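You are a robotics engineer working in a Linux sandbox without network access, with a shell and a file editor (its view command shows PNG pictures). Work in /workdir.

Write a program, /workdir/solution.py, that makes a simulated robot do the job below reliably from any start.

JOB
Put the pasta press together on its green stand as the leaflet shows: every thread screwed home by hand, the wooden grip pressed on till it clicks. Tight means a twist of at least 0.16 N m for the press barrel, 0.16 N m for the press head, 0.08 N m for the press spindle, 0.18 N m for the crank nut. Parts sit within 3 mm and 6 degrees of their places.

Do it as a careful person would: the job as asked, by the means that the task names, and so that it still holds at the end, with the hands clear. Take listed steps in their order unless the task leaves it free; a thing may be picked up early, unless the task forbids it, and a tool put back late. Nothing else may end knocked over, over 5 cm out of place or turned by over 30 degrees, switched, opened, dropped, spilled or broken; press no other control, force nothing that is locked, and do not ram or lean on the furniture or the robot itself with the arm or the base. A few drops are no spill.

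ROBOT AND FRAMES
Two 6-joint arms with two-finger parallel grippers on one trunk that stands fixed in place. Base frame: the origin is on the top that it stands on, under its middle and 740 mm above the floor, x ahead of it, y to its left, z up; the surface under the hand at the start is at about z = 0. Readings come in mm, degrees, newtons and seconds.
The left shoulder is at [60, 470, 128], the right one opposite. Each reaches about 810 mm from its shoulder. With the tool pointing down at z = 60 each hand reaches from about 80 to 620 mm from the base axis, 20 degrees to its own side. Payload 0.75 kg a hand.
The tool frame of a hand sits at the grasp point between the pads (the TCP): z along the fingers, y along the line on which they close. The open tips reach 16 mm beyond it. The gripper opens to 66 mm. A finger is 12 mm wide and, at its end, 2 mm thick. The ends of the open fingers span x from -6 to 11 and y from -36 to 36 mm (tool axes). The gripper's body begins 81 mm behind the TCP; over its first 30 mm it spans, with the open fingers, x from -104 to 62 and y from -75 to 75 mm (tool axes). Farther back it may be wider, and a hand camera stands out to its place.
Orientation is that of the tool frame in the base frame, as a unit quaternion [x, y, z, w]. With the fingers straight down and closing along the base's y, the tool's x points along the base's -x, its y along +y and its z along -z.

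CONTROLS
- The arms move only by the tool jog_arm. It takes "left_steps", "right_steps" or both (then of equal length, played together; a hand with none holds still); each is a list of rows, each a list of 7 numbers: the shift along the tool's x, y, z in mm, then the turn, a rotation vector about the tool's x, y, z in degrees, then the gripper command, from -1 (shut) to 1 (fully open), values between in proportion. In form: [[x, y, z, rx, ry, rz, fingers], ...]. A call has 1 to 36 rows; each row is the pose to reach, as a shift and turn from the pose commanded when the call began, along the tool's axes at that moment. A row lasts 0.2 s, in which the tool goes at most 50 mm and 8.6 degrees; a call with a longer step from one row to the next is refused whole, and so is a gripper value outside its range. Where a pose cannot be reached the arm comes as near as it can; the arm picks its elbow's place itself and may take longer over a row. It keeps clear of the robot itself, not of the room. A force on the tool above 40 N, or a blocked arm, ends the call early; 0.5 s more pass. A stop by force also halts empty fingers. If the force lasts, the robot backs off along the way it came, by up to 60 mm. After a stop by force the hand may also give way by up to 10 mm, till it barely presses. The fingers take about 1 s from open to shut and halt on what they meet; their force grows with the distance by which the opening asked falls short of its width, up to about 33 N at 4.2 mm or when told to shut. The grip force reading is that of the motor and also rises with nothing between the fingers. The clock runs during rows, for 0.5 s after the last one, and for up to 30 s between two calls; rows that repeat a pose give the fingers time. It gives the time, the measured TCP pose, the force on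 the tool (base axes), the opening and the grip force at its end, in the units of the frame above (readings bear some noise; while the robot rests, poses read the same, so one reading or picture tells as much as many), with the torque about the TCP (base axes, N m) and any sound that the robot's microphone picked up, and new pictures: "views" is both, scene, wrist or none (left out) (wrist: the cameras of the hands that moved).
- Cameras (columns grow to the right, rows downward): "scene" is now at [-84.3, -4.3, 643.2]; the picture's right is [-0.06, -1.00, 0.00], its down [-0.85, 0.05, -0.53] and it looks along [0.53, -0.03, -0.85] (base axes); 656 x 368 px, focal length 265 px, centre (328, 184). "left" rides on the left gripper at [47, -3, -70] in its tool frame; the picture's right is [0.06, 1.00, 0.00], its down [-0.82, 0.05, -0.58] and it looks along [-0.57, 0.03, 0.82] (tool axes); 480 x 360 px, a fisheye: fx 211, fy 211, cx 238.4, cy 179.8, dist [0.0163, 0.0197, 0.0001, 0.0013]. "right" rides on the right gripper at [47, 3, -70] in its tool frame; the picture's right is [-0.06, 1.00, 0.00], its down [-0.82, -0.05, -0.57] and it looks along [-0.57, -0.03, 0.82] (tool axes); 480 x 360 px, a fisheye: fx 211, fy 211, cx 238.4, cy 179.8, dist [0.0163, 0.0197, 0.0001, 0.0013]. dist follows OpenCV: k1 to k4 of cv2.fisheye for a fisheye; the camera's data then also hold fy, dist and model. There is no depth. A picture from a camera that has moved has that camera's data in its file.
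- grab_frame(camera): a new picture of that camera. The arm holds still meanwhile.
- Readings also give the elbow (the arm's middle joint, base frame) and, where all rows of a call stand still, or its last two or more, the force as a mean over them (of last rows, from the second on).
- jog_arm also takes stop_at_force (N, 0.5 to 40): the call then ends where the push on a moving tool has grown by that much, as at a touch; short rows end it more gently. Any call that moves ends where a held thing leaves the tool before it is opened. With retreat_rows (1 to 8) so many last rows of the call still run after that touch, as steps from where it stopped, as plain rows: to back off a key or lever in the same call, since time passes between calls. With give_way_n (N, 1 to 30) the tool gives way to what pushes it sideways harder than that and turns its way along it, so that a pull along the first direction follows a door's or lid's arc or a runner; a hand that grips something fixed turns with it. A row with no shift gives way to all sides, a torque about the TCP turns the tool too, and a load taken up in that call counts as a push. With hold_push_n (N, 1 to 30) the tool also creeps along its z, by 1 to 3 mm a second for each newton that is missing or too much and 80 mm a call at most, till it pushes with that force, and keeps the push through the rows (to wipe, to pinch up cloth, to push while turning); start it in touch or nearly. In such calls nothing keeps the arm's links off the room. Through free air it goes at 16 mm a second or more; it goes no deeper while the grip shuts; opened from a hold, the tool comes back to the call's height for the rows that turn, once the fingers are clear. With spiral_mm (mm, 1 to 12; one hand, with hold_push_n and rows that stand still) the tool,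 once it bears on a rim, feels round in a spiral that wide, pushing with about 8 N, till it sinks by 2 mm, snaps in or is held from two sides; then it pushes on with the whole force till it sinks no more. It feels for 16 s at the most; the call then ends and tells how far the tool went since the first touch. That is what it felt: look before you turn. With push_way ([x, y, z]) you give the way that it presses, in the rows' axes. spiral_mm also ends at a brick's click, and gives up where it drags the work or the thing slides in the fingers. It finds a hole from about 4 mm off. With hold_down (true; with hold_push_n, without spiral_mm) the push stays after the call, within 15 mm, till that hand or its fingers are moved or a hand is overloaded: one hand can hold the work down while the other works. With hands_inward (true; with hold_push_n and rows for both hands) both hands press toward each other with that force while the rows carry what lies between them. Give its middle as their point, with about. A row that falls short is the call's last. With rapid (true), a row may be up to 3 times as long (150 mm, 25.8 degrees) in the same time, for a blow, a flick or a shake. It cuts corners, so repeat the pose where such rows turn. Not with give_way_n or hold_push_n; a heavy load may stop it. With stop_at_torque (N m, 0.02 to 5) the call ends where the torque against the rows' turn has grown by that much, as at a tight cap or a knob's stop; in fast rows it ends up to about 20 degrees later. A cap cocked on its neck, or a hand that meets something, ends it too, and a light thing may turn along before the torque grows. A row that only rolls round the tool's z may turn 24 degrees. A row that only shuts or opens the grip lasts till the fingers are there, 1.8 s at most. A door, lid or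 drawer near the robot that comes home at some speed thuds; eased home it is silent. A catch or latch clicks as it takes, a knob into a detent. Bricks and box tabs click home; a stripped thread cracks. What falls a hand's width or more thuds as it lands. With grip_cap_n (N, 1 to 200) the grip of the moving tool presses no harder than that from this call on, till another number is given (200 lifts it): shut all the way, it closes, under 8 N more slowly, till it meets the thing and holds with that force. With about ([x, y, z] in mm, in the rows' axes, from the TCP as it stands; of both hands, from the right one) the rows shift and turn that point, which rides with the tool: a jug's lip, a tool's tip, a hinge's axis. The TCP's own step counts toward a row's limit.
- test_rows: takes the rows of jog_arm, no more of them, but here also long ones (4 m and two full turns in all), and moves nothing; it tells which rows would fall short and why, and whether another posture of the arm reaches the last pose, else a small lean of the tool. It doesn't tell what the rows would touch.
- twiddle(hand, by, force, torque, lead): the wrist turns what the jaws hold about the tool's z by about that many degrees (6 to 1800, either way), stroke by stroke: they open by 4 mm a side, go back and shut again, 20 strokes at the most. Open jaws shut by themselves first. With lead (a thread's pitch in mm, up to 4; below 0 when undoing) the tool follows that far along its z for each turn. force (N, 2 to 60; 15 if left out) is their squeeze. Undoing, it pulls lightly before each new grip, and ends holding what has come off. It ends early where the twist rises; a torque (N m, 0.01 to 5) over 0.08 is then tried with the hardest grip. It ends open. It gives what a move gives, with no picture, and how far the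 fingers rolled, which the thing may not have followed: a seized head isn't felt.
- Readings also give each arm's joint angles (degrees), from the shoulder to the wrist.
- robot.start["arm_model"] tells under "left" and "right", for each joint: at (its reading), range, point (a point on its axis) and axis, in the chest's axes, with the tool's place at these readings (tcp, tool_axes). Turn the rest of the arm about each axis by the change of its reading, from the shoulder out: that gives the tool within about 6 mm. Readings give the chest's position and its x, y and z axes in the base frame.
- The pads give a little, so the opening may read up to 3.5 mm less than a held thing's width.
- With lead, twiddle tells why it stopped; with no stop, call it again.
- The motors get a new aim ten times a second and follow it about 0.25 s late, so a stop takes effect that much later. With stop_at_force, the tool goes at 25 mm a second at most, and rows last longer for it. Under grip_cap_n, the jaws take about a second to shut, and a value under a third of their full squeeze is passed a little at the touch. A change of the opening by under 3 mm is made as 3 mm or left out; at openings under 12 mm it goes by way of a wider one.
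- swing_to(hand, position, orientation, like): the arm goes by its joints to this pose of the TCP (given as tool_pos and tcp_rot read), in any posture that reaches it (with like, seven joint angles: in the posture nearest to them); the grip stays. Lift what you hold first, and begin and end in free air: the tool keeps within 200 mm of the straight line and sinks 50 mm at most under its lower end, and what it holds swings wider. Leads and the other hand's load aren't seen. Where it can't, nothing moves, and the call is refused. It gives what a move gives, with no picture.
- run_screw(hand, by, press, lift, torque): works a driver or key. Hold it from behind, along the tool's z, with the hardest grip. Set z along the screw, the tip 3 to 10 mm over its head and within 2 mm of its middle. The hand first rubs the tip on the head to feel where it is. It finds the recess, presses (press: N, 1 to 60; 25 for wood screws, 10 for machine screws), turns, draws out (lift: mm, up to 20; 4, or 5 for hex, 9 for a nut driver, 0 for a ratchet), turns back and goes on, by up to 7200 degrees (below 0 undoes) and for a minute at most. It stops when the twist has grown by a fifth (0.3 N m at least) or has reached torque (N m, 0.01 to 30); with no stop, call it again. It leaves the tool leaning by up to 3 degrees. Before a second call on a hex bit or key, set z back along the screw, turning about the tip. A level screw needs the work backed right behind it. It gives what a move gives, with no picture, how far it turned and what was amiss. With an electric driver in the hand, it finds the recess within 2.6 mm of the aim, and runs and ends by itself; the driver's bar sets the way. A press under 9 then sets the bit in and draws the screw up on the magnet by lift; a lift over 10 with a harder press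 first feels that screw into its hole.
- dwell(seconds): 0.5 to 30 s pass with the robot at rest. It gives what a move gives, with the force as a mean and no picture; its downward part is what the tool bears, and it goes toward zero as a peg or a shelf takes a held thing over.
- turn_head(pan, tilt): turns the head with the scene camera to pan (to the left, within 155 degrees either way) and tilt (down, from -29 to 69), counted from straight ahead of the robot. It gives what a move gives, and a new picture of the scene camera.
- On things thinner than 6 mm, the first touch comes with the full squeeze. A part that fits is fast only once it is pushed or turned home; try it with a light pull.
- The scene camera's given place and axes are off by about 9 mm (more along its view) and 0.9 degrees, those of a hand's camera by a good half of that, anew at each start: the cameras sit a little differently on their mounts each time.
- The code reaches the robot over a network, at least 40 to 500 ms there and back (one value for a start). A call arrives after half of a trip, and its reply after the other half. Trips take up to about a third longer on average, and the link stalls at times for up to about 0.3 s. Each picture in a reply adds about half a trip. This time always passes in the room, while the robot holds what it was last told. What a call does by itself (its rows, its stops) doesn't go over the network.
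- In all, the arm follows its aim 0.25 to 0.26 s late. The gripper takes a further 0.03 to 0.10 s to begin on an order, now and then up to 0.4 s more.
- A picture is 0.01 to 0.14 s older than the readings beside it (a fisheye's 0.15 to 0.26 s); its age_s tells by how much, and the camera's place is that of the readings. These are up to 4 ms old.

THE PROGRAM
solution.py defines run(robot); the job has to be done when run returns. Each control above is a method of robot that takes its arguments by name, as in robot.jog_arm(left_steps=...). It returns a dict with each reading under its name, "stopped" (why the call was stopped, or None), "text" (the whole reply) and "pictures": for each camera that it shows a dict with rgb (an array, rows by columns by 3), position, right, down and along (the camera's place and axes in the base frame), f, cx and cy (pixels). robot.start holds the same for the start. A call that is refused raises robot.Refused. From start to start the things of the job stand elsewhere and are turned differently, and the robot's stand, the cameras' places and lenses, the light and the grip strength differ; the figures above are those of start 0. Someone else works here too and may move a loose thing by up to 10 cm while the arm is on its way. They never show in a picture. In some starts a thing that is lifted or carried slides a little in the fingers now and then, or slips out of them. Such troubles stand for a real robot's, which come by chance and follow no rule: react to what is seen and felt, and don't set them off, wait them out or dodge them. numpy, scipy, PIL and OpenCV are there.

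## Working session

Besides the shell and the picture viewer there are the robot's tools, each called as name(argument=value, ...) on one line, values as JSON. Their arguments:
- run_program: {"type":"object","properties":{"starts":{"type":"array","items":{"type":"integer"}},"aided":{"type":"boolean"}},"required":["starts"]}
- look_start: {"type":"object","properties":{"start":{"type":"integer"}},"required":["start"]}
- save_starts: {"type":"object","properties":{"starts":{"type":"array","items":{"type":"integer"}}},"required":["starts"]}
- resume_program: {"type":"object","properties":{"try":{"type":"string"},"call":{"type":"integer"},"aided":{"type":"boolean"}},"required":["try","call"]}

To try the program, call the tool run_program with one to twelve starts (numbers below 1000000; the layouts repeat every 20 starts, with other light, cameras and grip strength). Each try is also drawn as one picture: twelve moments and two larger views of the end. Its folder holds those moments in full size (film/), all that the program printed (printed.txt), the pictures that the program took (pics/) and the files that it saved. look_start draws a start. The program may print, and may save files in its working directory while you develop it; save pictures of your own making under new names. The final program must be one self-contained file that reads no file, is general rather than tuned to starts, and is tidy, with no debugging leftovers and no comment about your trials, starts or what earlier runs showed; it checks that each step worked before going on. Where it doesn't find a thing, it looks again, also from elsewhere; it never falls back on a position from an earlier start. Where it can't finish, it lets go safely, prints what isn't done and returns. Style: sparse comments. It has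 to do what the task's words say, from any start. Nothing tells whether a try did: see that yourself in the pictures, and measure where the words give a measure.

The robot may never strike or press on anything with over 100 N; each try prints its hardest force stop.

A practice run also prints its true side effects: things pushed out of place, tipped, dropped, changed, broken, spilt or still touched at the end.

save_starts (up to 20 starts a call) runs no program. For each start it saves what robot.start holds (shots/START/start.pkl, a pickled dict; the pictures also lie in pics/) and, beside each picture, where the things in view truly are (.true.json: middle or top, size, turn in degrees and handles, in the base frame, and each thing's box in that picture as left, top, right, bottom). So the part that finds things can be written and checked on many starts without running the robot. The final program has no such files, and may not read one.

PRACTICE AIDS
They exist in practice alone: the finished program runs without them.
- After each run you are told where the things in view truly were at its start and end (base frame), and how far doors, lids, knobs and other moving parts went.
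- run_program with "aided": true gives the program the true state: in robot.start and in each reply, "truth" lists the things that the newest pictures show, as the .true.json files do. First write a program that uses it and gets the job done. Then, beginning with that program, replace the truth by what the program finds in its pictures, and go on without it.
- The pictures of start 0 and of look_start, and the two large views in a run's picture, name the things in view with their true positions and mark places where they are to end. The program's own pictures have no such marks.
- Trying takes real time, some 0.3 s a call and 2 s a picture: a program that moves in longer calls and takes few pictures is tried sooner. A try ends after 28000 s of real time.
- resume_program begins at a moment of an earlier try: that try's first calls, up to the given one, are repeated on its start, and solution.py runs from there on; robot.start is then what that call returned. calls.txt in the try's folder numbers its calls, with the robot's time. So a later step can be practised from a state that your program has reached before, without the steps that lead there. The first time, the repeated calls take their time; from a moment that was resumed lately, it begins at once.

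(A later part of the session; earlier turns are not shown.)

View /workdir/v/a.png

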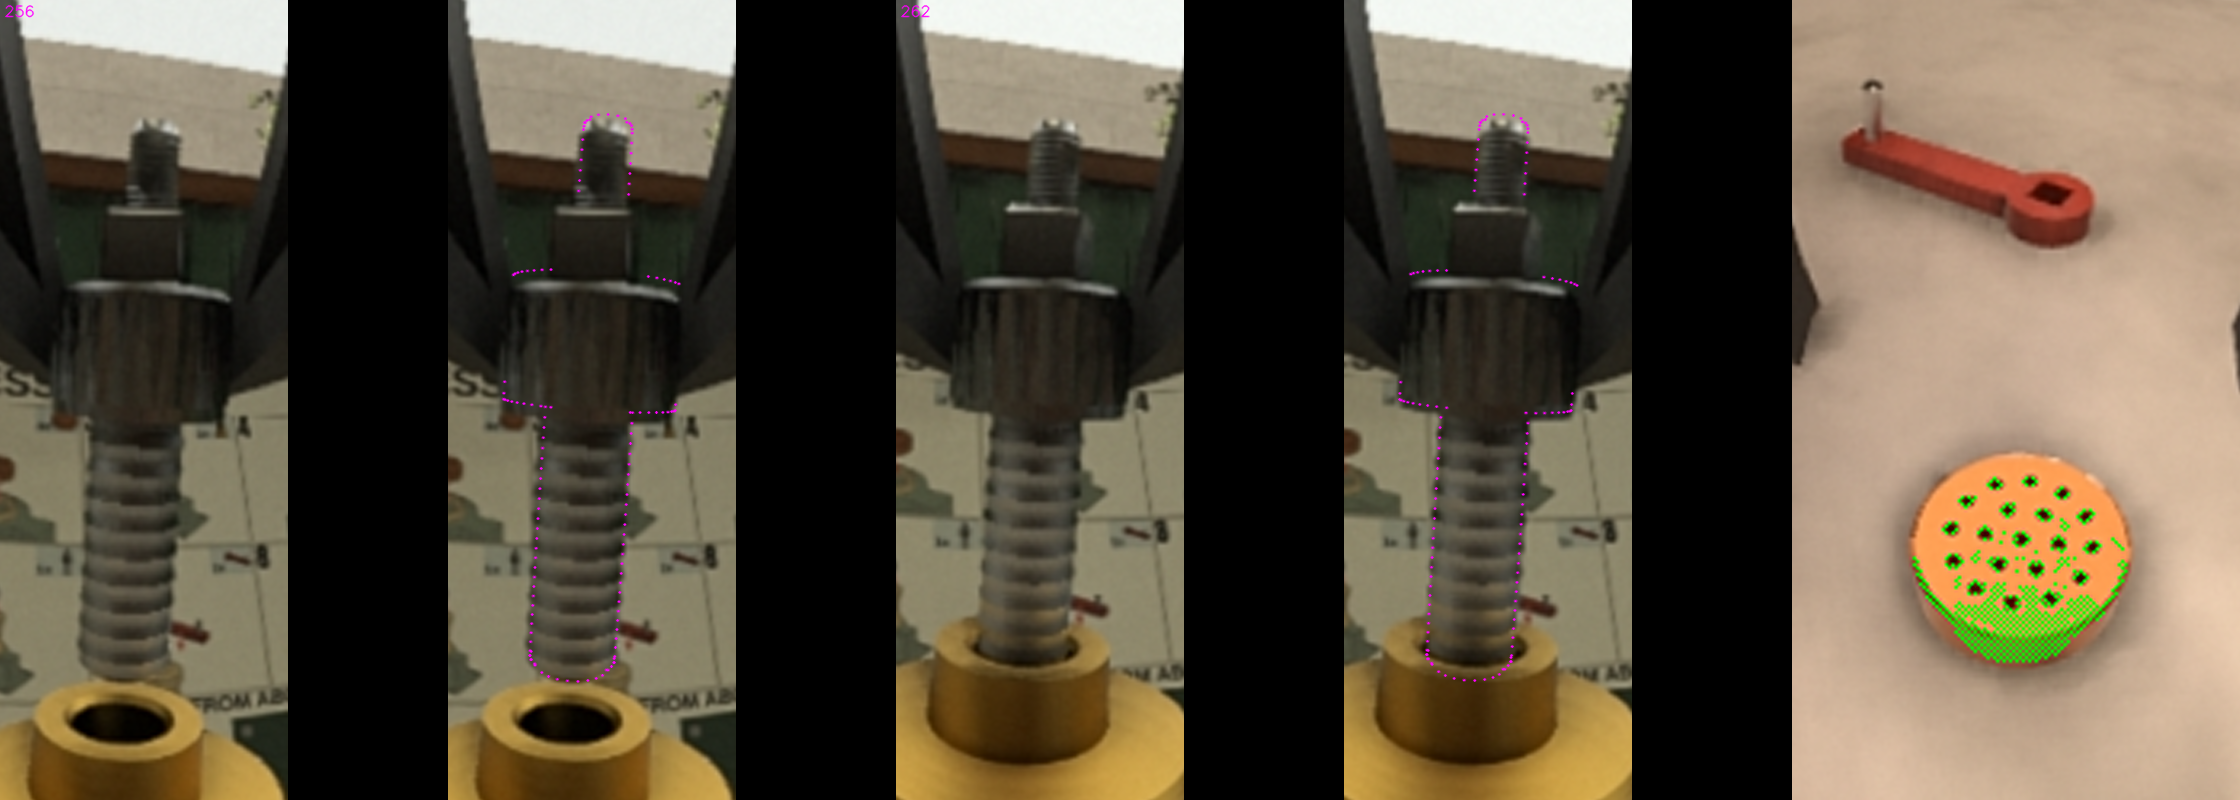

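```bash
cd /workdir; wc -l dev/*.py; cat dev/m1*.py dev/m2*.py
```

```text
    34 dev/arm0.py
    96 dev/ba.py
    56 dev/boot.py
    38 dev/devtools.py
    96 dev/exp.py
     5 dev/full.py
    83 dev/kin.py
    29 dev/logger.py
    19 dev/look.py
   124 dev/m1_geometry.py
   189 dev/m2_shapes.py
   360 dev/m3_vision.py
   224 dev/m4_motion.py
   157 dev/m5_survey.py
   236 dev/m6_handling.py
   330 dev/m7_assembly.py
    31 dev/models0.py
    22 dev/sheet.py
    23 dev/t1.py
    33 dev/t10.py
    40 dev/t11.py
    10 dev/t2.py
    32 dev/t3.py
    11 dev/t4.py
    38 dev/t5.py
    16 dev/t6.py
    16 dev/t7.py
    21 dev/t8.py
    29 dev/t9.py
    69 dev/tracer.py
   154 dev/vis0.py
  2621 total
from collections import namedtuple
from contextlib import suppress
from functools import lru_cache
from itertools import product

import cv2
import numpy as np
from scipy.optimize import least_squares
from scipy.spatial import ConvexHull
from scipy.spatial.transform import Rotation

DEG = np.pi / 180
UP = np.array([0.0, 0.0, 1.0])


# ---------------------------------------------------------------- poses and kinematics

def unit(v):
    return v / np.maximum(np.linalg.norm(v, axis=-1, keepdims=True), 1e-9)


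def wrap(angle, period=2 * np.pi):
    return (angle + period / 2) % period - period / 2


def ry(a):
    c, s = np.cos(a), np.sin(a)
    return np.array([[c, 0, s], [0, 1, 0], [-s, 0, c]])


def rz(a):
    c, s = np.cos(a), np.sin(a)
    return np.array([[c, -s, 0], [s, c, 0], [0, 0, 1]])


def rotation(vector):
    return cv2.Rodrigues(np.array(vector, float))[0]


def frame(p=(0, 0, 0), R=np.eye(3)):
    T = np.eye(4)
    T[:3, :3], T[:3, 3] = R, p
    return T


def inv(T):
    return frame(-T[:3, :3].T @ T[:3, 3], T[:3, :3].T)


def carry(T, X):
    return np.asarray(X, float) @ T[:3, :3].T + T[:3, 3]


def shifted(T, by):
    return frame(T[:3, 3] + by, T[:3, :3])


def nudged(T, twist):
    """T shifted and turned about its own origin, in the outer frame's axes."""
    return frame(T[:3, 3] + twist[:3], rotation(twist[3:]) @ T[:3, :3])


def between(A, B):
    """The twist that nudges A into B."""
    return np.r_[B[:3, 3] - A[:3, 3], Rotation.from_matrix(B[:3, :3] @ A[:3, :3].T).as_rotvec()]


def spun(T, centre, angle):
    """T turned about the vertical through centre."""
    return frame(centre + rz(angle) @ (T[:3, 3] - centre), rz(angle) @ T[:3, :3])


def yaw_of(T):
    return np.arctan2(T[1, 0] - T[0, 1], T[0, 0] + T[1, 1])


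def pointing(azimuth, lean):
    """Fingers down, their tips leaning toward the azimuth."""
    return rz(azimuth) @ ry(np.pi - lean)


SIDE = {'left': 1.0, 'right': -1.0}
UPPER_ARM, FOREARM, HAND, BEND = 305.94, 300.0, 199.75, 11.31 * DEG
JOINT_LOW = np.array([-170, -95, 28, -165, 18, -168]) * DEG
JOINT_HIGH = np.array([170, 65, 160, 165, 121, 168]) * DEG


def shoulder(hand):
    return np.array([60.0, 470.0 * SIDE[hand], 128.0])


class Linkage:
    """An arm's kinematics, in its usual elbow-up posture."""

    def __init__(self, hand, shift=0.0):
        self.mirror, self.base = -SIDE[hand], shoulder(hand) + shift

    def chain(self, q):
        """The tool's pose, a point on each joint's axis, and the axes."""
        m, base = self.mirror, self.base
        turret = rz(m * q[0])
        elbow = base + turret @ ry(q[1] + BEND)[:, 2] * UPPER_ARM
        fore = turret @ ry(q[1] + q[2]) @ rz(m * q[3])
        wrist = elbow + fore[:, 2] * FOREARM
        R = fore @ ry(q[4]) @ rz(m * q[5])
        axes = np.array([m * UP, turret[:, 1], turret[:, 1], m * fore[:, 2], fore[:, 1], m * R[:, 2]])
        return frame(wrist + R[:, 2] * HAND, R), np.array([base, base, elbow, elbow, wrist, wrist]), axes

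    def forward(self, q):
        return self.chain(q)[0]

    def inverse(self, T):
        m, d = self.mirror, T[:3, 3] - T[:3, 2] * HAND - self.base
        c = np.clip((d @ d - UPPER_ARM ** 2 - FOREARM ** 2) / (2 * UPPER_ARM * FOREARM), -1, 1)
        bend, azimuth = np.arccos(c), np.arctan2(d[1], d[0])
        rise = np.arctan2(np.hypot(d[0], d[1]), d[2]) - np.arctan2(FOREARM * np.sin(bend), UPPER_ARM + FOREARM * c)
        M = (rz(azimuth) @ ry(rise + bend)).T @ T[:3, :3]
        return np.array([m * azimuth, rise - BEND, bend + BEND, m * np.arctan2(M[1, 2], M[0, 2]),
                         np.arccos(np.clip(M[2, 2], -1, 1)), m * np.arctan2(M[2, 1], -M[2, 0])])


def leeway(q):
    """How far the joints are from the ends of their useful range."""
    return np.minimum(q - JOINT_LOW, JOINT_HIGH - q).min()
from m1_geometry import *


# ---------------------------------------------------------------- shapes, for seeing and for keeping clear

def stretch(a, b, out, step):
    n = max(1, int(np.linalg.norm(b - a) / step))
    return a + (b - a) * ((np.arange(n) + 0.5) / n)[:, None], np.tile(unit(b - a), (n, 1)), np.tile(out, (n, 1))


def circle(x, y, r, z, step):
    a = np.linspace(0, 2 * np.pi, max(10, int(2 * np.pi * r / step)), endpoint=False)
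    out = np.stack([np.cos(a), np.sin(a), 0 * a], 1)
    return out * r + [x, y, z], np.stack([-out[:, 1], out[:, 0], 0 * a], 1), out


class Hull:
    def __init__(self, corners):
        corners = np.array(corners, float)
        hull = ConvexHull(corners)
        N = hull.equations[:, :3]
        self.planes, self.faces = np.unique(hull.equations.round(6), axis=0), corners[hull.simplices]
        self.edges = [(*corners[np.delete(hull.simplices[i], k)], N[i], N[j])
                      for i, near in enumerate(hull.neighbors) for k, j in enumerate(near)
                      if j > i and N[i] @ N[j] < 0.999]

    def enter(self, eye, rays):
        rate, gap = rays @ self.planes[:, :3].T, -(self.planes[:, :3] @ eye + self.planes[:, 3])
        t = gap / np.where(np.abs(rate) < 1e-9, 1e-9, rate)
        first, last = np.where(rate < 0, t, 0).max(1), np.where(rate >= 0, t, np.inf).min(1)
        return np.where((first <= last) & (last > 0), first, np.inf)

    def outline(self, eye, step):
        for a, b, m, n in self.edges:
            if (m @ (eye - a) > 0) != (n @ (eye - a) > 0):
                yield stretch(a, b, m + n, step)

    def distance(self, X):
        return (X @ self.planes[:, :3].T + self.planes[:, 3]).max(1)

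    def points(self, step):
        found = []
        for face in self.faces:
            a, b, c = np.roll(face, -1 - np.argmax(np.linalg.norm(face - np.roll(face, 1, 0), axis=1)), 0)
            n, m = (int(np.linalg.norm(v - a) / step) + 1 for v in (b, c))
            found += [a + (b - a) * i / n + (c - a) * j / m
                      for i in range(n + 1) for j in range(m + 1) if i * m + j * n <= n * m]
        return np.array(found)


class Cone:
    def __init__(self, r0, z0, r1, z1, x=0):
        self.r0, self.z0, self.r1, self.z1, self.x = r0, z0, r1, z1, x
        self.slope = (r1 - r0) / (z1 - z0)

    def radius(self, z):
        return self.r0 + self.slope * (z - self.z0)

    def enter(self, eye, rays):
        dz = np.where(np.abs(rays[:, 2]) < 1e-9, 1e-9, rays[:, 2])
        first, last = np.sort([(self.z0 - eye[2]) / dz, (self.z1 - eye[2]) / dz], axis=0)
        first = np.maximum(first, 0)
        x, y, r = eye[0] - self.x, eye[1], self.radius(eye[2])
        A = rays[:, 0] ** 2 + rays[:, 1] ** 2 - (self.slope * dz) ** 2 + 1e-12
        B = x * rays[:, 0] + y * rays[:, 1] - r * self.slope * dz
        C = x * x + y * y - r * r
        root = B * B - A * C
        side = np.where(root >= 0, (-B - np.sqrt(np.abs(root))) / A, np.inf)
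        t = np.where(A * first ** 2 + 2 * B * first + C <= 0, first, side)
        return np.where((t >= first) & (t <= last), t, np.inf)

    def outline(self, eye, step):
        for r, z, cap in ((self.r0, self.z0, -1), (self.r1, self.z1, 1)):
            X, along, out = circle(self.x, 0, r, z, step)
            side = unit(out - self.slope * UP)
            keep = (((eye - X) * side).sum(1) > 0) != (cap * (eye[2] - z) > 0)
            yield X[keep], along[keep], side[keep] + cap * UP
        x, y = eye[0] - self.x, eye[1]
        ratio = self.radius(eye[2]) / max(np.hypot(x, y), 1e-9)
        if abs(ratio) < 1:
            for a in np.arctan2(y, x) + np.arccos(ratio) * np.array([-1, 1]):
                out = np.array([np.cos(a), np.sin(a), 0])
                yield stretch(out * self.r0 + [self.x, 0, self.z0], out * self.r1 + [self.x, 0, self.z1],
                              out - self.slope * UP, step)

    def distance(self, X):
        side = np.hypot(X[:, 0] - self.x, X[:, 1]) - self.radius(np.clip(X[:, 2], self.z0, self.z1))
        end = np.maximum(self.z0 - X[:, 2], X[:, 2] - self.z1)
        return np.where((side > 0) & (end > 0), np.hypot(side, end), np.maximum(side, end))

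    def points(self, step):
        heights = np.linspace(self.z0, self.z1, int((self.z1 - self.z0) / step) + 2)
        return np.vstack([circle(self.x, 0, self.radius(z), z, step)[0] for z in heights])


def turned(*profile):
    return [Cone(*a, *b) for a, b in zip(profile, profile[1:]) if b[1] > a[1]]


def box(x0, x1, y0, y1, z0, z1):
    return Hull([(x, y, z) for x in (x0, x1) for y in (y0, y1) for z in (z0, z1)])


class Shape:
    """Convex pieces, with rings and lines drawn on them. Blind pieces hide things but show no edges."""

    def __init__(self, pieces, rings=(), lines=(), blind=(), step=18):
        self.pieces, self.rings, self.lines = list(pieces), rings, lines
        self.solids = self.pieces + list(blind)
        self.cloud = np.unique(np.vstack([piece.points(step) for piece in self.solids]).round(1), axis=0)
        self.middle = (self.cloud.min(0) + self.cloud.max(0)) / 2
        self.size = np.linalg.norm(self.cloud - self.middle, axis=1).max() + 1

    def enter(self, eye, rays):
        return np.min([piece.enter(eye, rays) for piece in self.solids], axis=0)

    def distance(self, X):
        return np.min([piece.distance(X) for piece in self.solids], axis=0)

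    def outline(self, eye, step):
        """Visible edge points, their directions, their outward normals, and which lie on the silhouette."""
        rims = [s for piece in self.pieces for s in piece.outline(eye, step)]
        marks = [circle(*ring, step) for ring in self.rings]
        marks += [stretch(np.array(a, float), np.array(b, float), np.ones(3), step) for a, b in self.lines]
        X, along, out = (np.concatenate(a) for a in zip(*rims, *marks))
        drawn = np.arange(len(X)) >= sum(len(s[0]) for s in rims)
        normal = unit(np.cross(X - eye, along))
        normal *= np.where((normal * out).sum(1) < 0, -1, 1)[:, None]
        far = np.linalg.norm(X - eye, axis=1)
        behind = self.enter(eye, unit(X + np.where(drawn[:, None], 0, 0.4) * normal - eye))
        keep = behind > far + np.where(drawn, -1, 8)
        return X[keep], along[keep], normal[keep], np.isinf(behind[keep])


def fingertips(gap):
    """The fingers' edges near their tips, as the hand's own camera sees them."""
    trace = np.array([(13.8, 13.4, -10), (8.8, 1.2, 15.9), (8.8, 0, 15.9), (-1.25, 0, 15.9), (-10.3, 2.5, -10)])
    sides = [(trace + [0, gap / 2, 0]) * [1, side, 1] for side in (-1, 1)]
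    return Shape([], lines=[(t[i], t[i + 1]) for t in sides for i in (0, 2, 3)], blind=[box(-1, 1, -1, 1, -1, 1)])


@lru_cache(None)
def fingers(gap):
    tip, middle = (16.3, (-1.7, 9.2), (-0.3, 1.7)), (-10, (-11, 14.3), (2, 13.9))
    root, rail = (-45, (-28, 22), (4, 28)), (-76, (-34, 24), (4, 30))
    return Shape([Hull([(x, side * (gap / 2 + y), z) for z, xs, ys in sections for x in xs for y in ys])
                  for side in (-1, 1) for sections in ((tip, middle), (middle, root), (root, rail))], step=14)


GRIPPER = Shape([box(-34, 34, -77, 77, -105, -75), box(-37, 28, -36, 36, -215, -105),
                 box(-117, -34, -32, 32, -130, -95), box(34, 64, -12, 12, -92, -66)], step=24)


def corners(half, z):
    return [(half, half, z), (-half, half, z), (-half, -half, z), (half, -half, z)]


def loop(points):
    return list(zip(points, points[1:] + points[:1]))


CRANK_THROW = 76.3
SQUARE = Shape([], blind=[box(-5.25, 5.25, -5.25, 5.25, 59, 70), Cone(3.9, 70, 3.9, 84.3)],
               lines=loop(corners(5.25, 59)) + loop(corners(5.25, 70)) + list(zip(corners(5.25, 59), corners(5.25, 70))))
SHAPES = {
    'die': Shape(turned((20.65, 0), (20.65, 15.3), (19.9, 16))),
    'barrel': Shape(turned((29.7, 0), (29.7, 12.5), (22.6, 29.2), (22.6, 55.7), (23.2, 55.7), (23.2, 85),
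                           (23.3, 85), (23.3, 104.7))),
    'piston': Shape(turned((18.7, 0), (18.7, 61), (17.7, 62))),
    'head': Shape(turned((28, 0), (28.7, 0.7), (28.7, 18.7), (25.5, 21.1), (13.1, 21.1), (13.1, 33.8)),
                  rings=[(0, 0, 7.9, 33.8)]),
    'spindle': Shape(turned((5.3, 0), (6.35, 1.5), (6.35, 41), (12.5, 41), (12.5, 59))
                     + turned((3.8, 70.3), (3.8, 83.5), (3.2, 84.3)), blind=turned((7.2, 59), (7.2, 70.3))),
    'crank': Shape([Cone(14.9, 0, 14.9, 12), Cone(3.8, 9, 3.8, 34, x=CRANK_THROW),
                    Hull([(x, y * side, z) for x, y in ((0, 8.9), (85.5, 8.9), (88, 6.4)) for side in (-1, 1) for z in (0, 9)])],
                   lines=loop(corners(6.1, 12))),
    'nut': Shape(turned((11.7, 0), (12.7, 1), (12.7, 13), (11.7, 14)), rings=[(0, 0, 3.6, 14)]),
    'grip': Shape(turned((8.3, 0), (9.6, 15), (12.2, 34.4), (11.8, 45.5), (8.2, 52))),
    'holder': Shape(turned((30.6, 0), (31.6, 1), (31.6, 31), (30.6, 32)), rings=[(0, 0, 7.4, 32)]),
    'stand': Shape([box(-59.05, 59.05, -86.9, 86.9, 0, 10.2), Cone(25.4, 82.4, 25.4, 94), Cone(40, 68.2, 40, 82.4),
                    box(-18.6, 18.6, 53.5, 68.8, 10.2, 81), box(-18.6, 18.6, -68.8, -53.5, 10.2, 81)],
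                   rings=[(x, y, 7, 12.4) for x in (-46.15, 46.15) for y in (-74.15, 74.15)],
                   blind=[box(-15, 15, -60, 60, 68.2, 82.4)]),
    'leaflet': Shape([Hull([(x + dx, y, z) for x, z in ((0, 0), (135, 265)) for dx in (0, 3) for y in (-210, 210)])]),
    'mast': Shape([Cone(58, 0, 58, 50), Hull([(x + dx, y, z) for x, z in ((0, 0), (-70, 640))
                                              for dx in (-30, 30) for y in (-30, 30)])]),
    'column': Shape(turned((31, 0), (31, 200), (16, 200), (16, 260))),
    'foot': Shape(turned((110, 0), (110, 25), (70, 25), (70, 170))),
}
```

```bash
cd /workdir; cat dev/m3*.py
```

```text
from m2_shapes import *


# ---------------------------------------------------------------- pictures

def sample(image, uv):
    flat = np.asarray(uv, np.float32).reshape(len(uv), -1, 2)
    found = cv2.remap(image, flat[..., 0], flat[..., 1], cv2.INTER_LINEAR, borderMode=cv2.BORDER_REPLICATE)
    return found.reshape(*uv.shape[:-1], -1)


class View:
    """A picture of a hand's camera, placed by the arm's calibration."""

    def __init__(self, arm, picture):
        self.arm, self.rgb, self.q, self.gap = arm, picture['rgb'], arm.read_joints, arm.gap
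        self.focal = np.array([picture['f'], picture['fy']])
        self.centre = np.array([picture['cx'], picture['cy']])
        self.bend = np.array([*picture['dist'][::-1], 1.0])
        self.fingers = fingers(round(self.gap))
        r, g, b = np.moveaxis(self.rgb.astype(np.float32) / 130, 2, 0)
        self.features = np.dstack([(r + g + b) / 3, 1.6 * (r - g), 0.8 * (r + g) - 1.6 * b])
        self.place()
        self.load = [(SHAPES[arm.held], self.tool @ inv(arm.grasp))] if arm.held else []
        self.masks = colours(self)

    def place(self):
        self.tool = self.arm.links.forward(self.q + self.arm.errors[:6])
        self.pose = self.tool @ nudged(self.arm.mount, self.arm.errors[6:12])
        self.eye = self.pose[:3, 3]

    def project(self, X):
        v = (np.asarray(X, float) - self.eye) @ self.pose[:3, :3]
        r = np.maximum(np.hypot(v[..., 0], v[..., 1]), 1e-9)
        angle = np.arctan2(r, v[..., 2])
        return v[..., :2] * (angle * np.polyval(self.bend, angle ** 2) / r)[..., None] * self.focal + self.centre

    def rays(self, uv):
        m = (np.asarray(uv, float) - self.centre) / self.focal
        angle = r = np.maximum(np.hypot(m[..., 0], m[..., 1]), 1e-9)
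        for _ in range(8):
            angle = r / np.polyval(self.bend, angle ** 2)
        return np.concatenate([m * (np.sin(angle) / r)[..., None], np.cos(angle)[..., None]], -1) @ self.pose[:3, :3].T

    def point_at(self, uv, z):
        rays = self.rays(uv)
        return self.eye + rays * (z - self.eye[2]) / np.minimum(rays[..., 2:], -1e-3)

    def inside(self, uv):
        corner = np.array(self.rgb.shape[1::-1])
        return ((uv > 3) & (uv < corner - 4)).all(-1) & (np.linalg.norm(uv - self.centre, axis=-1) < 222)

    def depth(self, rays, bodies):
        """How far each ray runs before it meets one of the (shape, pose) bodies."""
        depth = np.full(len(rays), np.inf)
        for shape, T in bodies:
            to = carry(T, shape.middle) - self.eye
            near = rays @ to > np.sqrt(to @ to - shape.size ** 2) if to @ to > shape.size ** 2 else depth > 0
            if near.any():
                depth[near] = np.minimum(depth[near], shape.enter(carry(inv(T), self.eye), rays[near] @ T[:3, :3]))
        return depth

    def free(self, bodies):
        """A mask of the pixels that show neither the fingers, nor their load, nor these bodies."""
        height, width = self.rgb.shape[:2]
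        grid = np.dstack(np.meshgrid(np.arange(1.5, width, 4), np.arange(1.5, height, 4)))
        uv = grid.reshape(-1, 2)
        free = self.inside(uv) & np.isinf(self.depth(self.rays(uv), [*bodies, *self.load, (self.fingers, self.tool)]))
        return cv2.resize(free.reshape(grid.shape[:2]).astype(np.float32), (width, height))

    def step(self, shape, T, spacing=3.2):
        return spacing * np.linalg.norm(carry(T, shape.middle) - self.eye) / self.focal[0]

    def contour(self, shape, T, others, spacing=3.2):
        """The edges that this view shows of a body: points, pixels moved per mm, pixels, normals, silhouette."""
        X, along, out, outer = shape.outline(carry(inv(T), self.eye), self.step(shape, T, spacing))
        X, along, out = carry(T, X), along @ T[:3, :3].T, out @ T[:3, :3].T
        uv, far = self.project(X), np.linalg.norm(X - self.eye, axis=1)
        keep = self.inside(uv)
        for side in (-1, 1):
            keep &= self.depth(unit(X + side * out * far[:, None] / 130 - self.eye), others) > far - 1 + 3 * (side > 0)
        normal = unit(self.project(X + 0.1 * along) - uv)[:, ::-1] * [1, -1]
        gain = ((self.project(X + 0.1 * out) - uv) * normal).sum(1)[:, None] * 10
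        return X[keep], (out * np.abs(gain))[keep], uv[keep], (normal * np.sign(gain))[keep], outer[keep]

    def edges(self, uv, normal, reach):
        """Offsets and weights of the edges found along each normal."""
        s = np.arange(-reach - 1, reach + 1.01, 0.5)
        across = (normal[:, ::-1] * [1, -1])[:, None, None] * np.array([-1.3, 0, 1.3])[:, None]
        f = sample(self.features, uv[:, None, None] + s[:, None, None] * normal[:, None, None] + across).mean(2)
        slope = np.linalg.norm(f[:, 3:-1] - f[:, 1:-3], axis=2)
        a, b, c = slope[:, :-2], slope[:, 1:-1], slope[:, 2:]
        offset = s[3:-3] + 0.25 * np.clip((c - a) / np.maximum(2 * b - a - c, 1e-6), -1, 1)
        weight = b ** 3 / (b ** 2 + 0.05 ** 2) / np.maximum(slope.max(1, keepdims=True), 1e-6)
        return offset, weight * ((b >= a) & (b > c))


def spread(shift, turn, axes=np.eye(3), about=(0, 0, 0)):
    """Columns of twists that say how far a pose may be off: mm along the axes, degrees about them through a point."""
    basis = np.zeros((6, 6))
    basis[:3, :3], basis[3:, 3:] = axes * shift, axes * turn * DEG
    basis[:3, 3:] = np.cross(about, basis[3:, 3:].T).T
    return basis


class Fit:
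    """A body's pose, fitted to the edges in a view from a guess with a given spread."""

    def __init__(self, view, shape, guess, basis, others=(), reach=6, hidden=True):
        others = list(others) + [(view.fingers, view.tool)] * hidden
        self.view, self.camera, self.shape, self.pose, self.others = view, view.pose, shape, guess, others
        self.score, self.count, self.covariance = 0.0, 0, basis @ basis.T
        x = np.zeros(basis.shape[1])
        for span in [r for r in (24, 12, 6) if r <= reach] + [3, 3]:
            X, gain, uv, normal, _ = view.contour(shape, self.pose, others)
            if len(X) < 8:
                self.score = 0.0
                return
            J = np.hstack([gain, np.cross(X - self.pose[:3, 3], gain)]) @ basis
            offset, weight = view.edges(uv, normal, span)
            step = np.zeros(len(x))
            for width in span * np.array([0.55, 0.42, 0.33, 0.27]):
                p = weight * np.exp(-0.5 * ((offset - (J @ step)[:, None]) / width) ** 2)
                total = p.sum(1)
                trust = total / (total + 0.08) / width ** 2 / 3
                H = (J.T * trust) @ J + np.eye(len(x))
                step = np.linalg.solve(H, (J.T * trust) @ ((p * offset).sum(1) / np.maximum(total, 1e-9)) - x)
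            x += step
            self.pose = nudged(guess, basis @ x)
        self.score, self.count = np.minimum(total * 1.5, 1).mean(), len(X)
        self.covariance, self.surprise = basis @ np.linalg.solve(H, basis.T), np.linalg.norm(x)


def fuse(fits):
    """The mean pose of several fits, each trusted where it is sure."""
    floor = spread(0.5, 0.2)
    weights = [np.linalg.inv(fit.covariance + floor @ floor) for fit in fits]
    pull = sum(w @ between(fits[0].pose, fit.pose) for w, fit in zip(weights, fits))
    return nudged(fits[0].pose, np.linalg.solve(sum(weights), pull))


# ---------------------------------------------------------------- finding things

# Each loose thing's colour and the ways it can rest on the table: tilt of its axis, height of its origin.
LOOSE = {
    'die': ('copper', [(0, 0)]),
    'barrel': ('brass', [(94, 30.1), (0, 0)]),
    'piston': ('blue', [(0, 0), (90, 18.4)]),
    'head': ('brass', [(0, 0)]),
    'spindle': ('steel', [(90, 12.5)]),
    'crank': ('red', [(0, 0)]),
    'nut': ('brass', [(0, 0)]),
    'grip': ('brown', [(83.6, 8.05)]),
    'holder': ('wood', [(0, 0)]),
}


def over_table(X):
    return (np.abs(X[..., :2] - [280, 0]) < [370, 560]).all(-1)


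def colours(view):
    """Masks of the colours of the job's things, judged against the table's colour."""
    f = np.log(cv2.GaussianBlur(view.rgb, (0, 0), 0.7).astype(np.float32) + 6)
    light, red, blue = f.mean(2), f[..., 0] - f[..., 1], f[..., 2] - f[..., 1]
    grid = np.dstack(np.meshgrid(np.arange(0, f.shape[1], 6), np.arange(0, f.shape[0], 6))).reshape(-1, 2)
    ground = view.inside(grid) & over_table(view.point_at(grid, 0))
    u, v = grid[ground if ground.sum() > 200 else view.inside(grid)].T
    table = light[v, u] >= np.percentile(light[v, u], 70)
    light, red, blue = (c - np.median(c[v[table], u[table]]) for c in (light, red, blue))
    slope = [cv2.Sobel(light, cv2.CV_32F, *order, scale=1 / 8) for order in ((1, 0), (0, 1))]
    shine = cv2.morphologyEx(light, cv2.MORPH_TOPHAT, cv2.getStructuringElement(cv2.MORPH_ELLIPSE, (9, 9)))
    glint = (np.hypot(*[s - cv2.medianBlur(s, 5) for s in slope]) / 0.057 + shine / 0.34) ** 2
    plain = (np.abs(red) < 0.2) & (blue > -0.25)
    return {
        'brass': (blue < -0.36) & (red > 0.0) & (red < -0.6 * blue) & (light > -1.9),
        'copper': (blue < -0.15) & (red > 0.33) & (red < -2.2 * blue) & (red > -0.6 * blue) & (light > -1.3),
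        'red': (red > 0.45) & (red > -2.5 * blue),
        'blue': (blue > 0.25) & (red < -0.15) & (light > -1.7),
        'brown': (red > 0.15) & (red < 0.7) & (blue < 0.03) & (red > -1.0 * blue) & (light < -0.5),
        'wood': (red > 0.07) & (red < 0.35) & (blue < -0.08) & (blue > -0.42) & (light > -1.1),
        'green': (red < -0.12) & (blue < 0.12) & (light < -0.4),
        'steel': glint / (glint + 1) * plain,
    }


def patches(mask, least=12):
    """Pixel coordinates of each patch in a mask."""
    mask = cv2.morphologyEx(mask.astype(np.uint8), cv2.MORPH_OPEN, np.ones((3, 3)))
    count, labels, stats, _ = cv2.connectedComponentsWithStats(cv2.morphologyEx(mask, cv2.MORPH_CLOSE, np.ones((3, 3))))
    return [np.argwhere(labels == i)[:, ::-1] for i in range(1, count) if stats[i, cv2.CC_STAT_AREA] >= least]


def share(view, colour, uv):
    """The share of these pixels that show a colour."""
    uv = uv[view.inside(uv)]
    return sample(view.masks[colour].astype(np.float32), uv).mean() if len(uv) else 0.0


def spot_stand(view):
    """The best fit of the stand round a brass ring on green, in a view that may be off by degrees."""
    fits = []
    for patch in patches(view.masks['brass'], 30):
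        ring = view.point_at(patch, 90)
        centre = (ring.min(0) + ring.max(0)) / 2
        if not 38 < np.ptp(ring, axis=0).max() < 80 or not over_table(centre):
            continue
        if share(view, 'green', view.project(circle(*centre[:2], 34, 82, 8)[0])) < 0.45:
            continue
        for yaw in np.array([0, 15, -15, 30, -30, 45, -45, 60, -60, 75, -75, 90]) * DEG:
            fits.append(Fit(view, SHAPES['stand'], frame(centre * [1, 1, 0], rz(yaw)), spread(10, (4, 4, 6)), reach=12))
            if fits[-1].score > 0.7:
                break
    return max(fits, key=lambda fit: fit.score * min(1, fit.count / 150), default=None)


def spot_leaflet(views, others):
    """The leaflet's pose: a search for its pale face before a darker ground, then a fit of its edges."""
    grid = np.stack(np.meshgrid(np.arange(380, 660, 12.0), np.arange(-330, 331, 12.0), np.arange(-20, 21, 5) * DEG), -1)
    grid = grid.reshape(-1, 3)
    edge = [(y, 1.0, 0, 1) for y in np.linspace(-190, 190, 7)]
    edge += [(210 * side, t, side, 0) for side in (-1, 1) for t in (0.5, 0.7, 0.9)]
    votes = np.zeros(len(grid))
    for view in views:
        grey = np.log(cv2.GaussianBlur(view.features[..., 0], (0, 0), 1.5) + 0.05)
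        free = view.free(others)
        shades = []
        for out in (-9, 9):
            x, y, z = np.transpose([(135 * (t + up * out / 297), y + side * out, 265 * (t + up * out / 297))
                                    for y, t, side, up in edge])
            c, s = np.cos(grid[:, 2:]), np.sin(grid[:, 2:])
            uv = view.project(np.stack([grid[:, :1] + c * x - s * y, grid[:, 1:2] + s * x + c * y, z + 0 * c], -1))
            shades.append(np.where(sample(free, uv)[..., 0] > 0.99, sample(grey, uv)[..., 0], np.nan))
        votes += np.nansum(np.clip(shades[0] - shades[1], 0, 0.5) - 0.2, axis=1)
    x, y, yaw = grid[np.argmax(votes)]
    pose = frame((x, y, 0), rz(yaw))
    for reach in (12, 6):
        fits = [Fit(view, SHAPES['leaflet'], pose, spread((8, 8, 0.5), (0.2, 0.5, 3)), others, reach) for view in views]
        fits = [fit for fit in fits if fit.score > 0.6]
        if sum(fit.count for fit in fits) < 150:
            return None
        pose = fuse(fits)
    return pose


def likeness(name, fit):
    """How well a fit's edges and colours match a thing, and how much of the thing is in view."""
    view, colour = fit.view, LOOSE[name][0]
    _, _, uv, normal, outer = view.contour(fit.shape, fit.pose, fit.others)
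    whole = len(fit.shape.outline(carry(inv(fit.pose), view.eye), view.step(fit.shape, fit.pose))[0])
    if outer.sum() < 6:
        return 0.0, 0.0
    uv, normal = uv[outer], normal[outer]
    contrast = share(view, colour, uv - 2.5 * normal) - share(view, colour, uv + 3 * normal)
    return fit.score * np.clip(0.4 + contrast, 0, 1), fit.count / whole


def spot(view, name, others, free, rests=None):
    """Fits of a loose thing at the patches of its colour, with their likeness."""
    colour, ways = LOOSE[name]
    shape, found = SHAPES[name], []
    for patch in patches(view.masks[colour] & (free > 0.5)):
        for tilt, height in ways[:rests]:
            rest = frame(height * UP, ry(tilt * DEG))
            middle = carry(rest, shape.middle * [1, 1, 0.35 if name == 'crank' else 1])
            ground = view.point_at(patch, middle[2])
            centre = ground.mean(0)
            far = np.linalg.norm(centre - view.eye)
            width = np.linalg.norm(np.ptp(patch, axis=0)) * far / view.focal[0]
            if not over_table(centre) or far > 560 or not 0.9 < width / shape.size < 3.2:
                continue
            long = np.linalg.eigh(np.cov(ground[:, :2].T))[1][:, 1]
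            for yaw in np.arctan2(long[1], long[0]) + np.array([0, np.pi] if tilt or name == 'crank' else [0]):
                guess = frame(centre * [1, 1, 0], rz(yaw)) @ shifted(rest, -middle * [1, 1, 0])
                fit = Fit(view, shape, guess, spread((6, 6, 0.7), (0.2, 0.2, 10), about=centre - guess[:3, 3]), others,
                          reach=12 if far < 260 else 6)
                like, part = likeness(name, fit)
                found.append((like * min(1, part + 0.25), fit))
    return found


def spot_spindle(views, others, centre, half, yaws, cell=2.0):
    """The spindle mirrors the table, so it is found by its glints, in a map drawn from all views."""
    def correlate(image, template):
        return cv2.matchTemplate(image.astype(np.float32), template.astype(np.float32), cv2.TM_CCORR)

    xs, ys = (middle + np.arange(-side - 52, side + 52.1, cell) for middle, side in zip(centre, half))
    ground = np.dstack([*np.meshgrid(xs, ys), np.full((len(ys), len(xs)), 12.5)])
    chart, weights = 0, 0.01
    for view in views:
        uv, far = view.project(ground), np.linalg.norm(ground - view.eye, axis=2)
        free = sample(cv2.erode(view.free(others), np.ones((7, 7))), uv)[..., 0] * view.inside(uv)
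        weight = free * (250 * (view.eye[2] - 12.5) / far ** 2) ** 4
        glints = cv2.GaussianBlur(view.masks['steel'], (0, 0), 0.8 * view.focal[0] / far.min())
        chart, weights = chart + weight * sample(glints, uv)[..., 0], weights + weight
    chart = chart / weights
    x, y = np.meshgrid(*[np.arange(-52, 52.1, cell)] * 2)
    best = (0.0, None)
    for yaw in yaws:
        pose = frame(R=rz(yaw) @ ry(np.pi / 2)) @ frame((0, 0, -42))
        local = carry(inv(pose), np.stack([x, y, 0 * x], -1).reshape(-1, 3))
        gap = SHAPES['spindle'].distance(local)
        look = np.interp(gap, [-2, 2, 7], [1, 0.25, 0]) * np.interp(local[:, 2], [38, 42, 70, 74], [1, 0.7, 0.7, 0.5])
        look, near = look.reshape(x.shape), gap.reshape(x.shape) < 14
        look = (look - look[near].mean()) * near
        power = correlate(chart ** 2, near) - correlate(chart, near) ** 2 / near.sum()
        match = correlate(chart, look / np.linalg.norm(look)) / np.sqrt(np.maximum(power, 0) + 0.06 ** 2 * near.sum())
        j, i = np.unravel_index(match.argmax(), match.shape)
        if match[j, i] > best[0]:
            best = (match[j, i], shifted(pose, (xs[i] + 52, ys[j] + 52, 12.5)))
    return best


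def square_yaw(sightings):
    """The turn of the spindle's square, from the sharpness of its edges in several (view, spindle's place)."""
    yaws, shifts = np.arange(0, 90, 1.5) * DEG, np.dstack(np.meshgrid(*[np.arange(-1.5, 1.6, 0.5)] * 2)).reshape(-1, 1, 2)
    votes = np.zeros(len(yaws))
    for view, place in sightings:
        for i, yaw in enumerate(yaws):
            _, _, uv, normal, _ = view.contour(SQUARE, frame(place, rz(yaw)), [(view.fingers, view.tool)], 1.3)
            sides = [sample(view.features, uv + shifts + side * normal)[..., 0] for side in (-0.7, 0.7)]
            votes[i] += np.sqrt(np.abs(sides[0] - sides[1])).mean(1).max()
    peak = np.maximum(votes - np.percentile(votes, 75), 0)
    return np.angle(peak @ np.exp(4j * yaws)) / 4


# ---------------------------------------------------------------- calibration

# Likely sizes of an arm's errors: joint offsets, the camera mount's shift and turn, the base's shift.
ERROR_SIZE = np.r_[np.array([0.8, 0.5, 0.5, 2.5, 2.5, 2.5]) * DEG, 5, 5, 5, np.full(3, 0.5 * DEG), 8, 6, 1.5]


def calibrate(arms, stand, stand_fits, tip_fits):
    """Solves for each arm's errors, and returns the stand's pose."""
    def sighting(fit, shift, turn):
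        noise = spread(shift, turn, about=fit.camera[:3, 3] - fit.pose[:3, 3])
        weight = np.linalg.inv(np.linalg.cholesky(fit.covariance + noise @ noise.T))
        return fit.view, fit.camera, fit.pose, weight

    def unpack(x):
        errors = {arm: x[3 + 15 * i:18 + 15 * i] * ERROR_SIZE for i, arm in enumerate(arms)}
        return errors, nudged(stand, np.array([x[0] * 30, x[1] * 30, 0, 0, 0, x[2] * 0.1]))

    def misfit(x):
        errors, place = unpack(x)
        mounts = {arm: inv(nudged(arm.mount, errors[arm][6:12])) for arm in arms}
        out = [x]
        for view, camera, seen, weight in stands:
            tool = Linkage(view.arm.hand, errors[view.arm][12:]).forward(view.q + errors[view.arm][:6])
            out.append(weight @ between(seen, camera @ mounts[view.arm] @ inv(tool) @ place))
        for view, camera, seen, weight in tips:
            out.append(weight @ between(seen, camera @ mounts[view.arm]))
        return np.concatenate(out)

    stands, tips = [sighting(fit, 0.4, 0.09) for fit in stand_fits], [sighting(fit, 0.2, 0.1) for fit in tip_fits]
    start = np.concatenate([np.zeros(3)] + [arm.errors / ERROR_SIZE for arm in arms])
    errors, place = unpack(least_squares(misfit, start, loss='soft_l1', f_scale=2, max_nfev=12).x)
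    for arm in arms:
        arm.correct(errors[arm])
    return place
```

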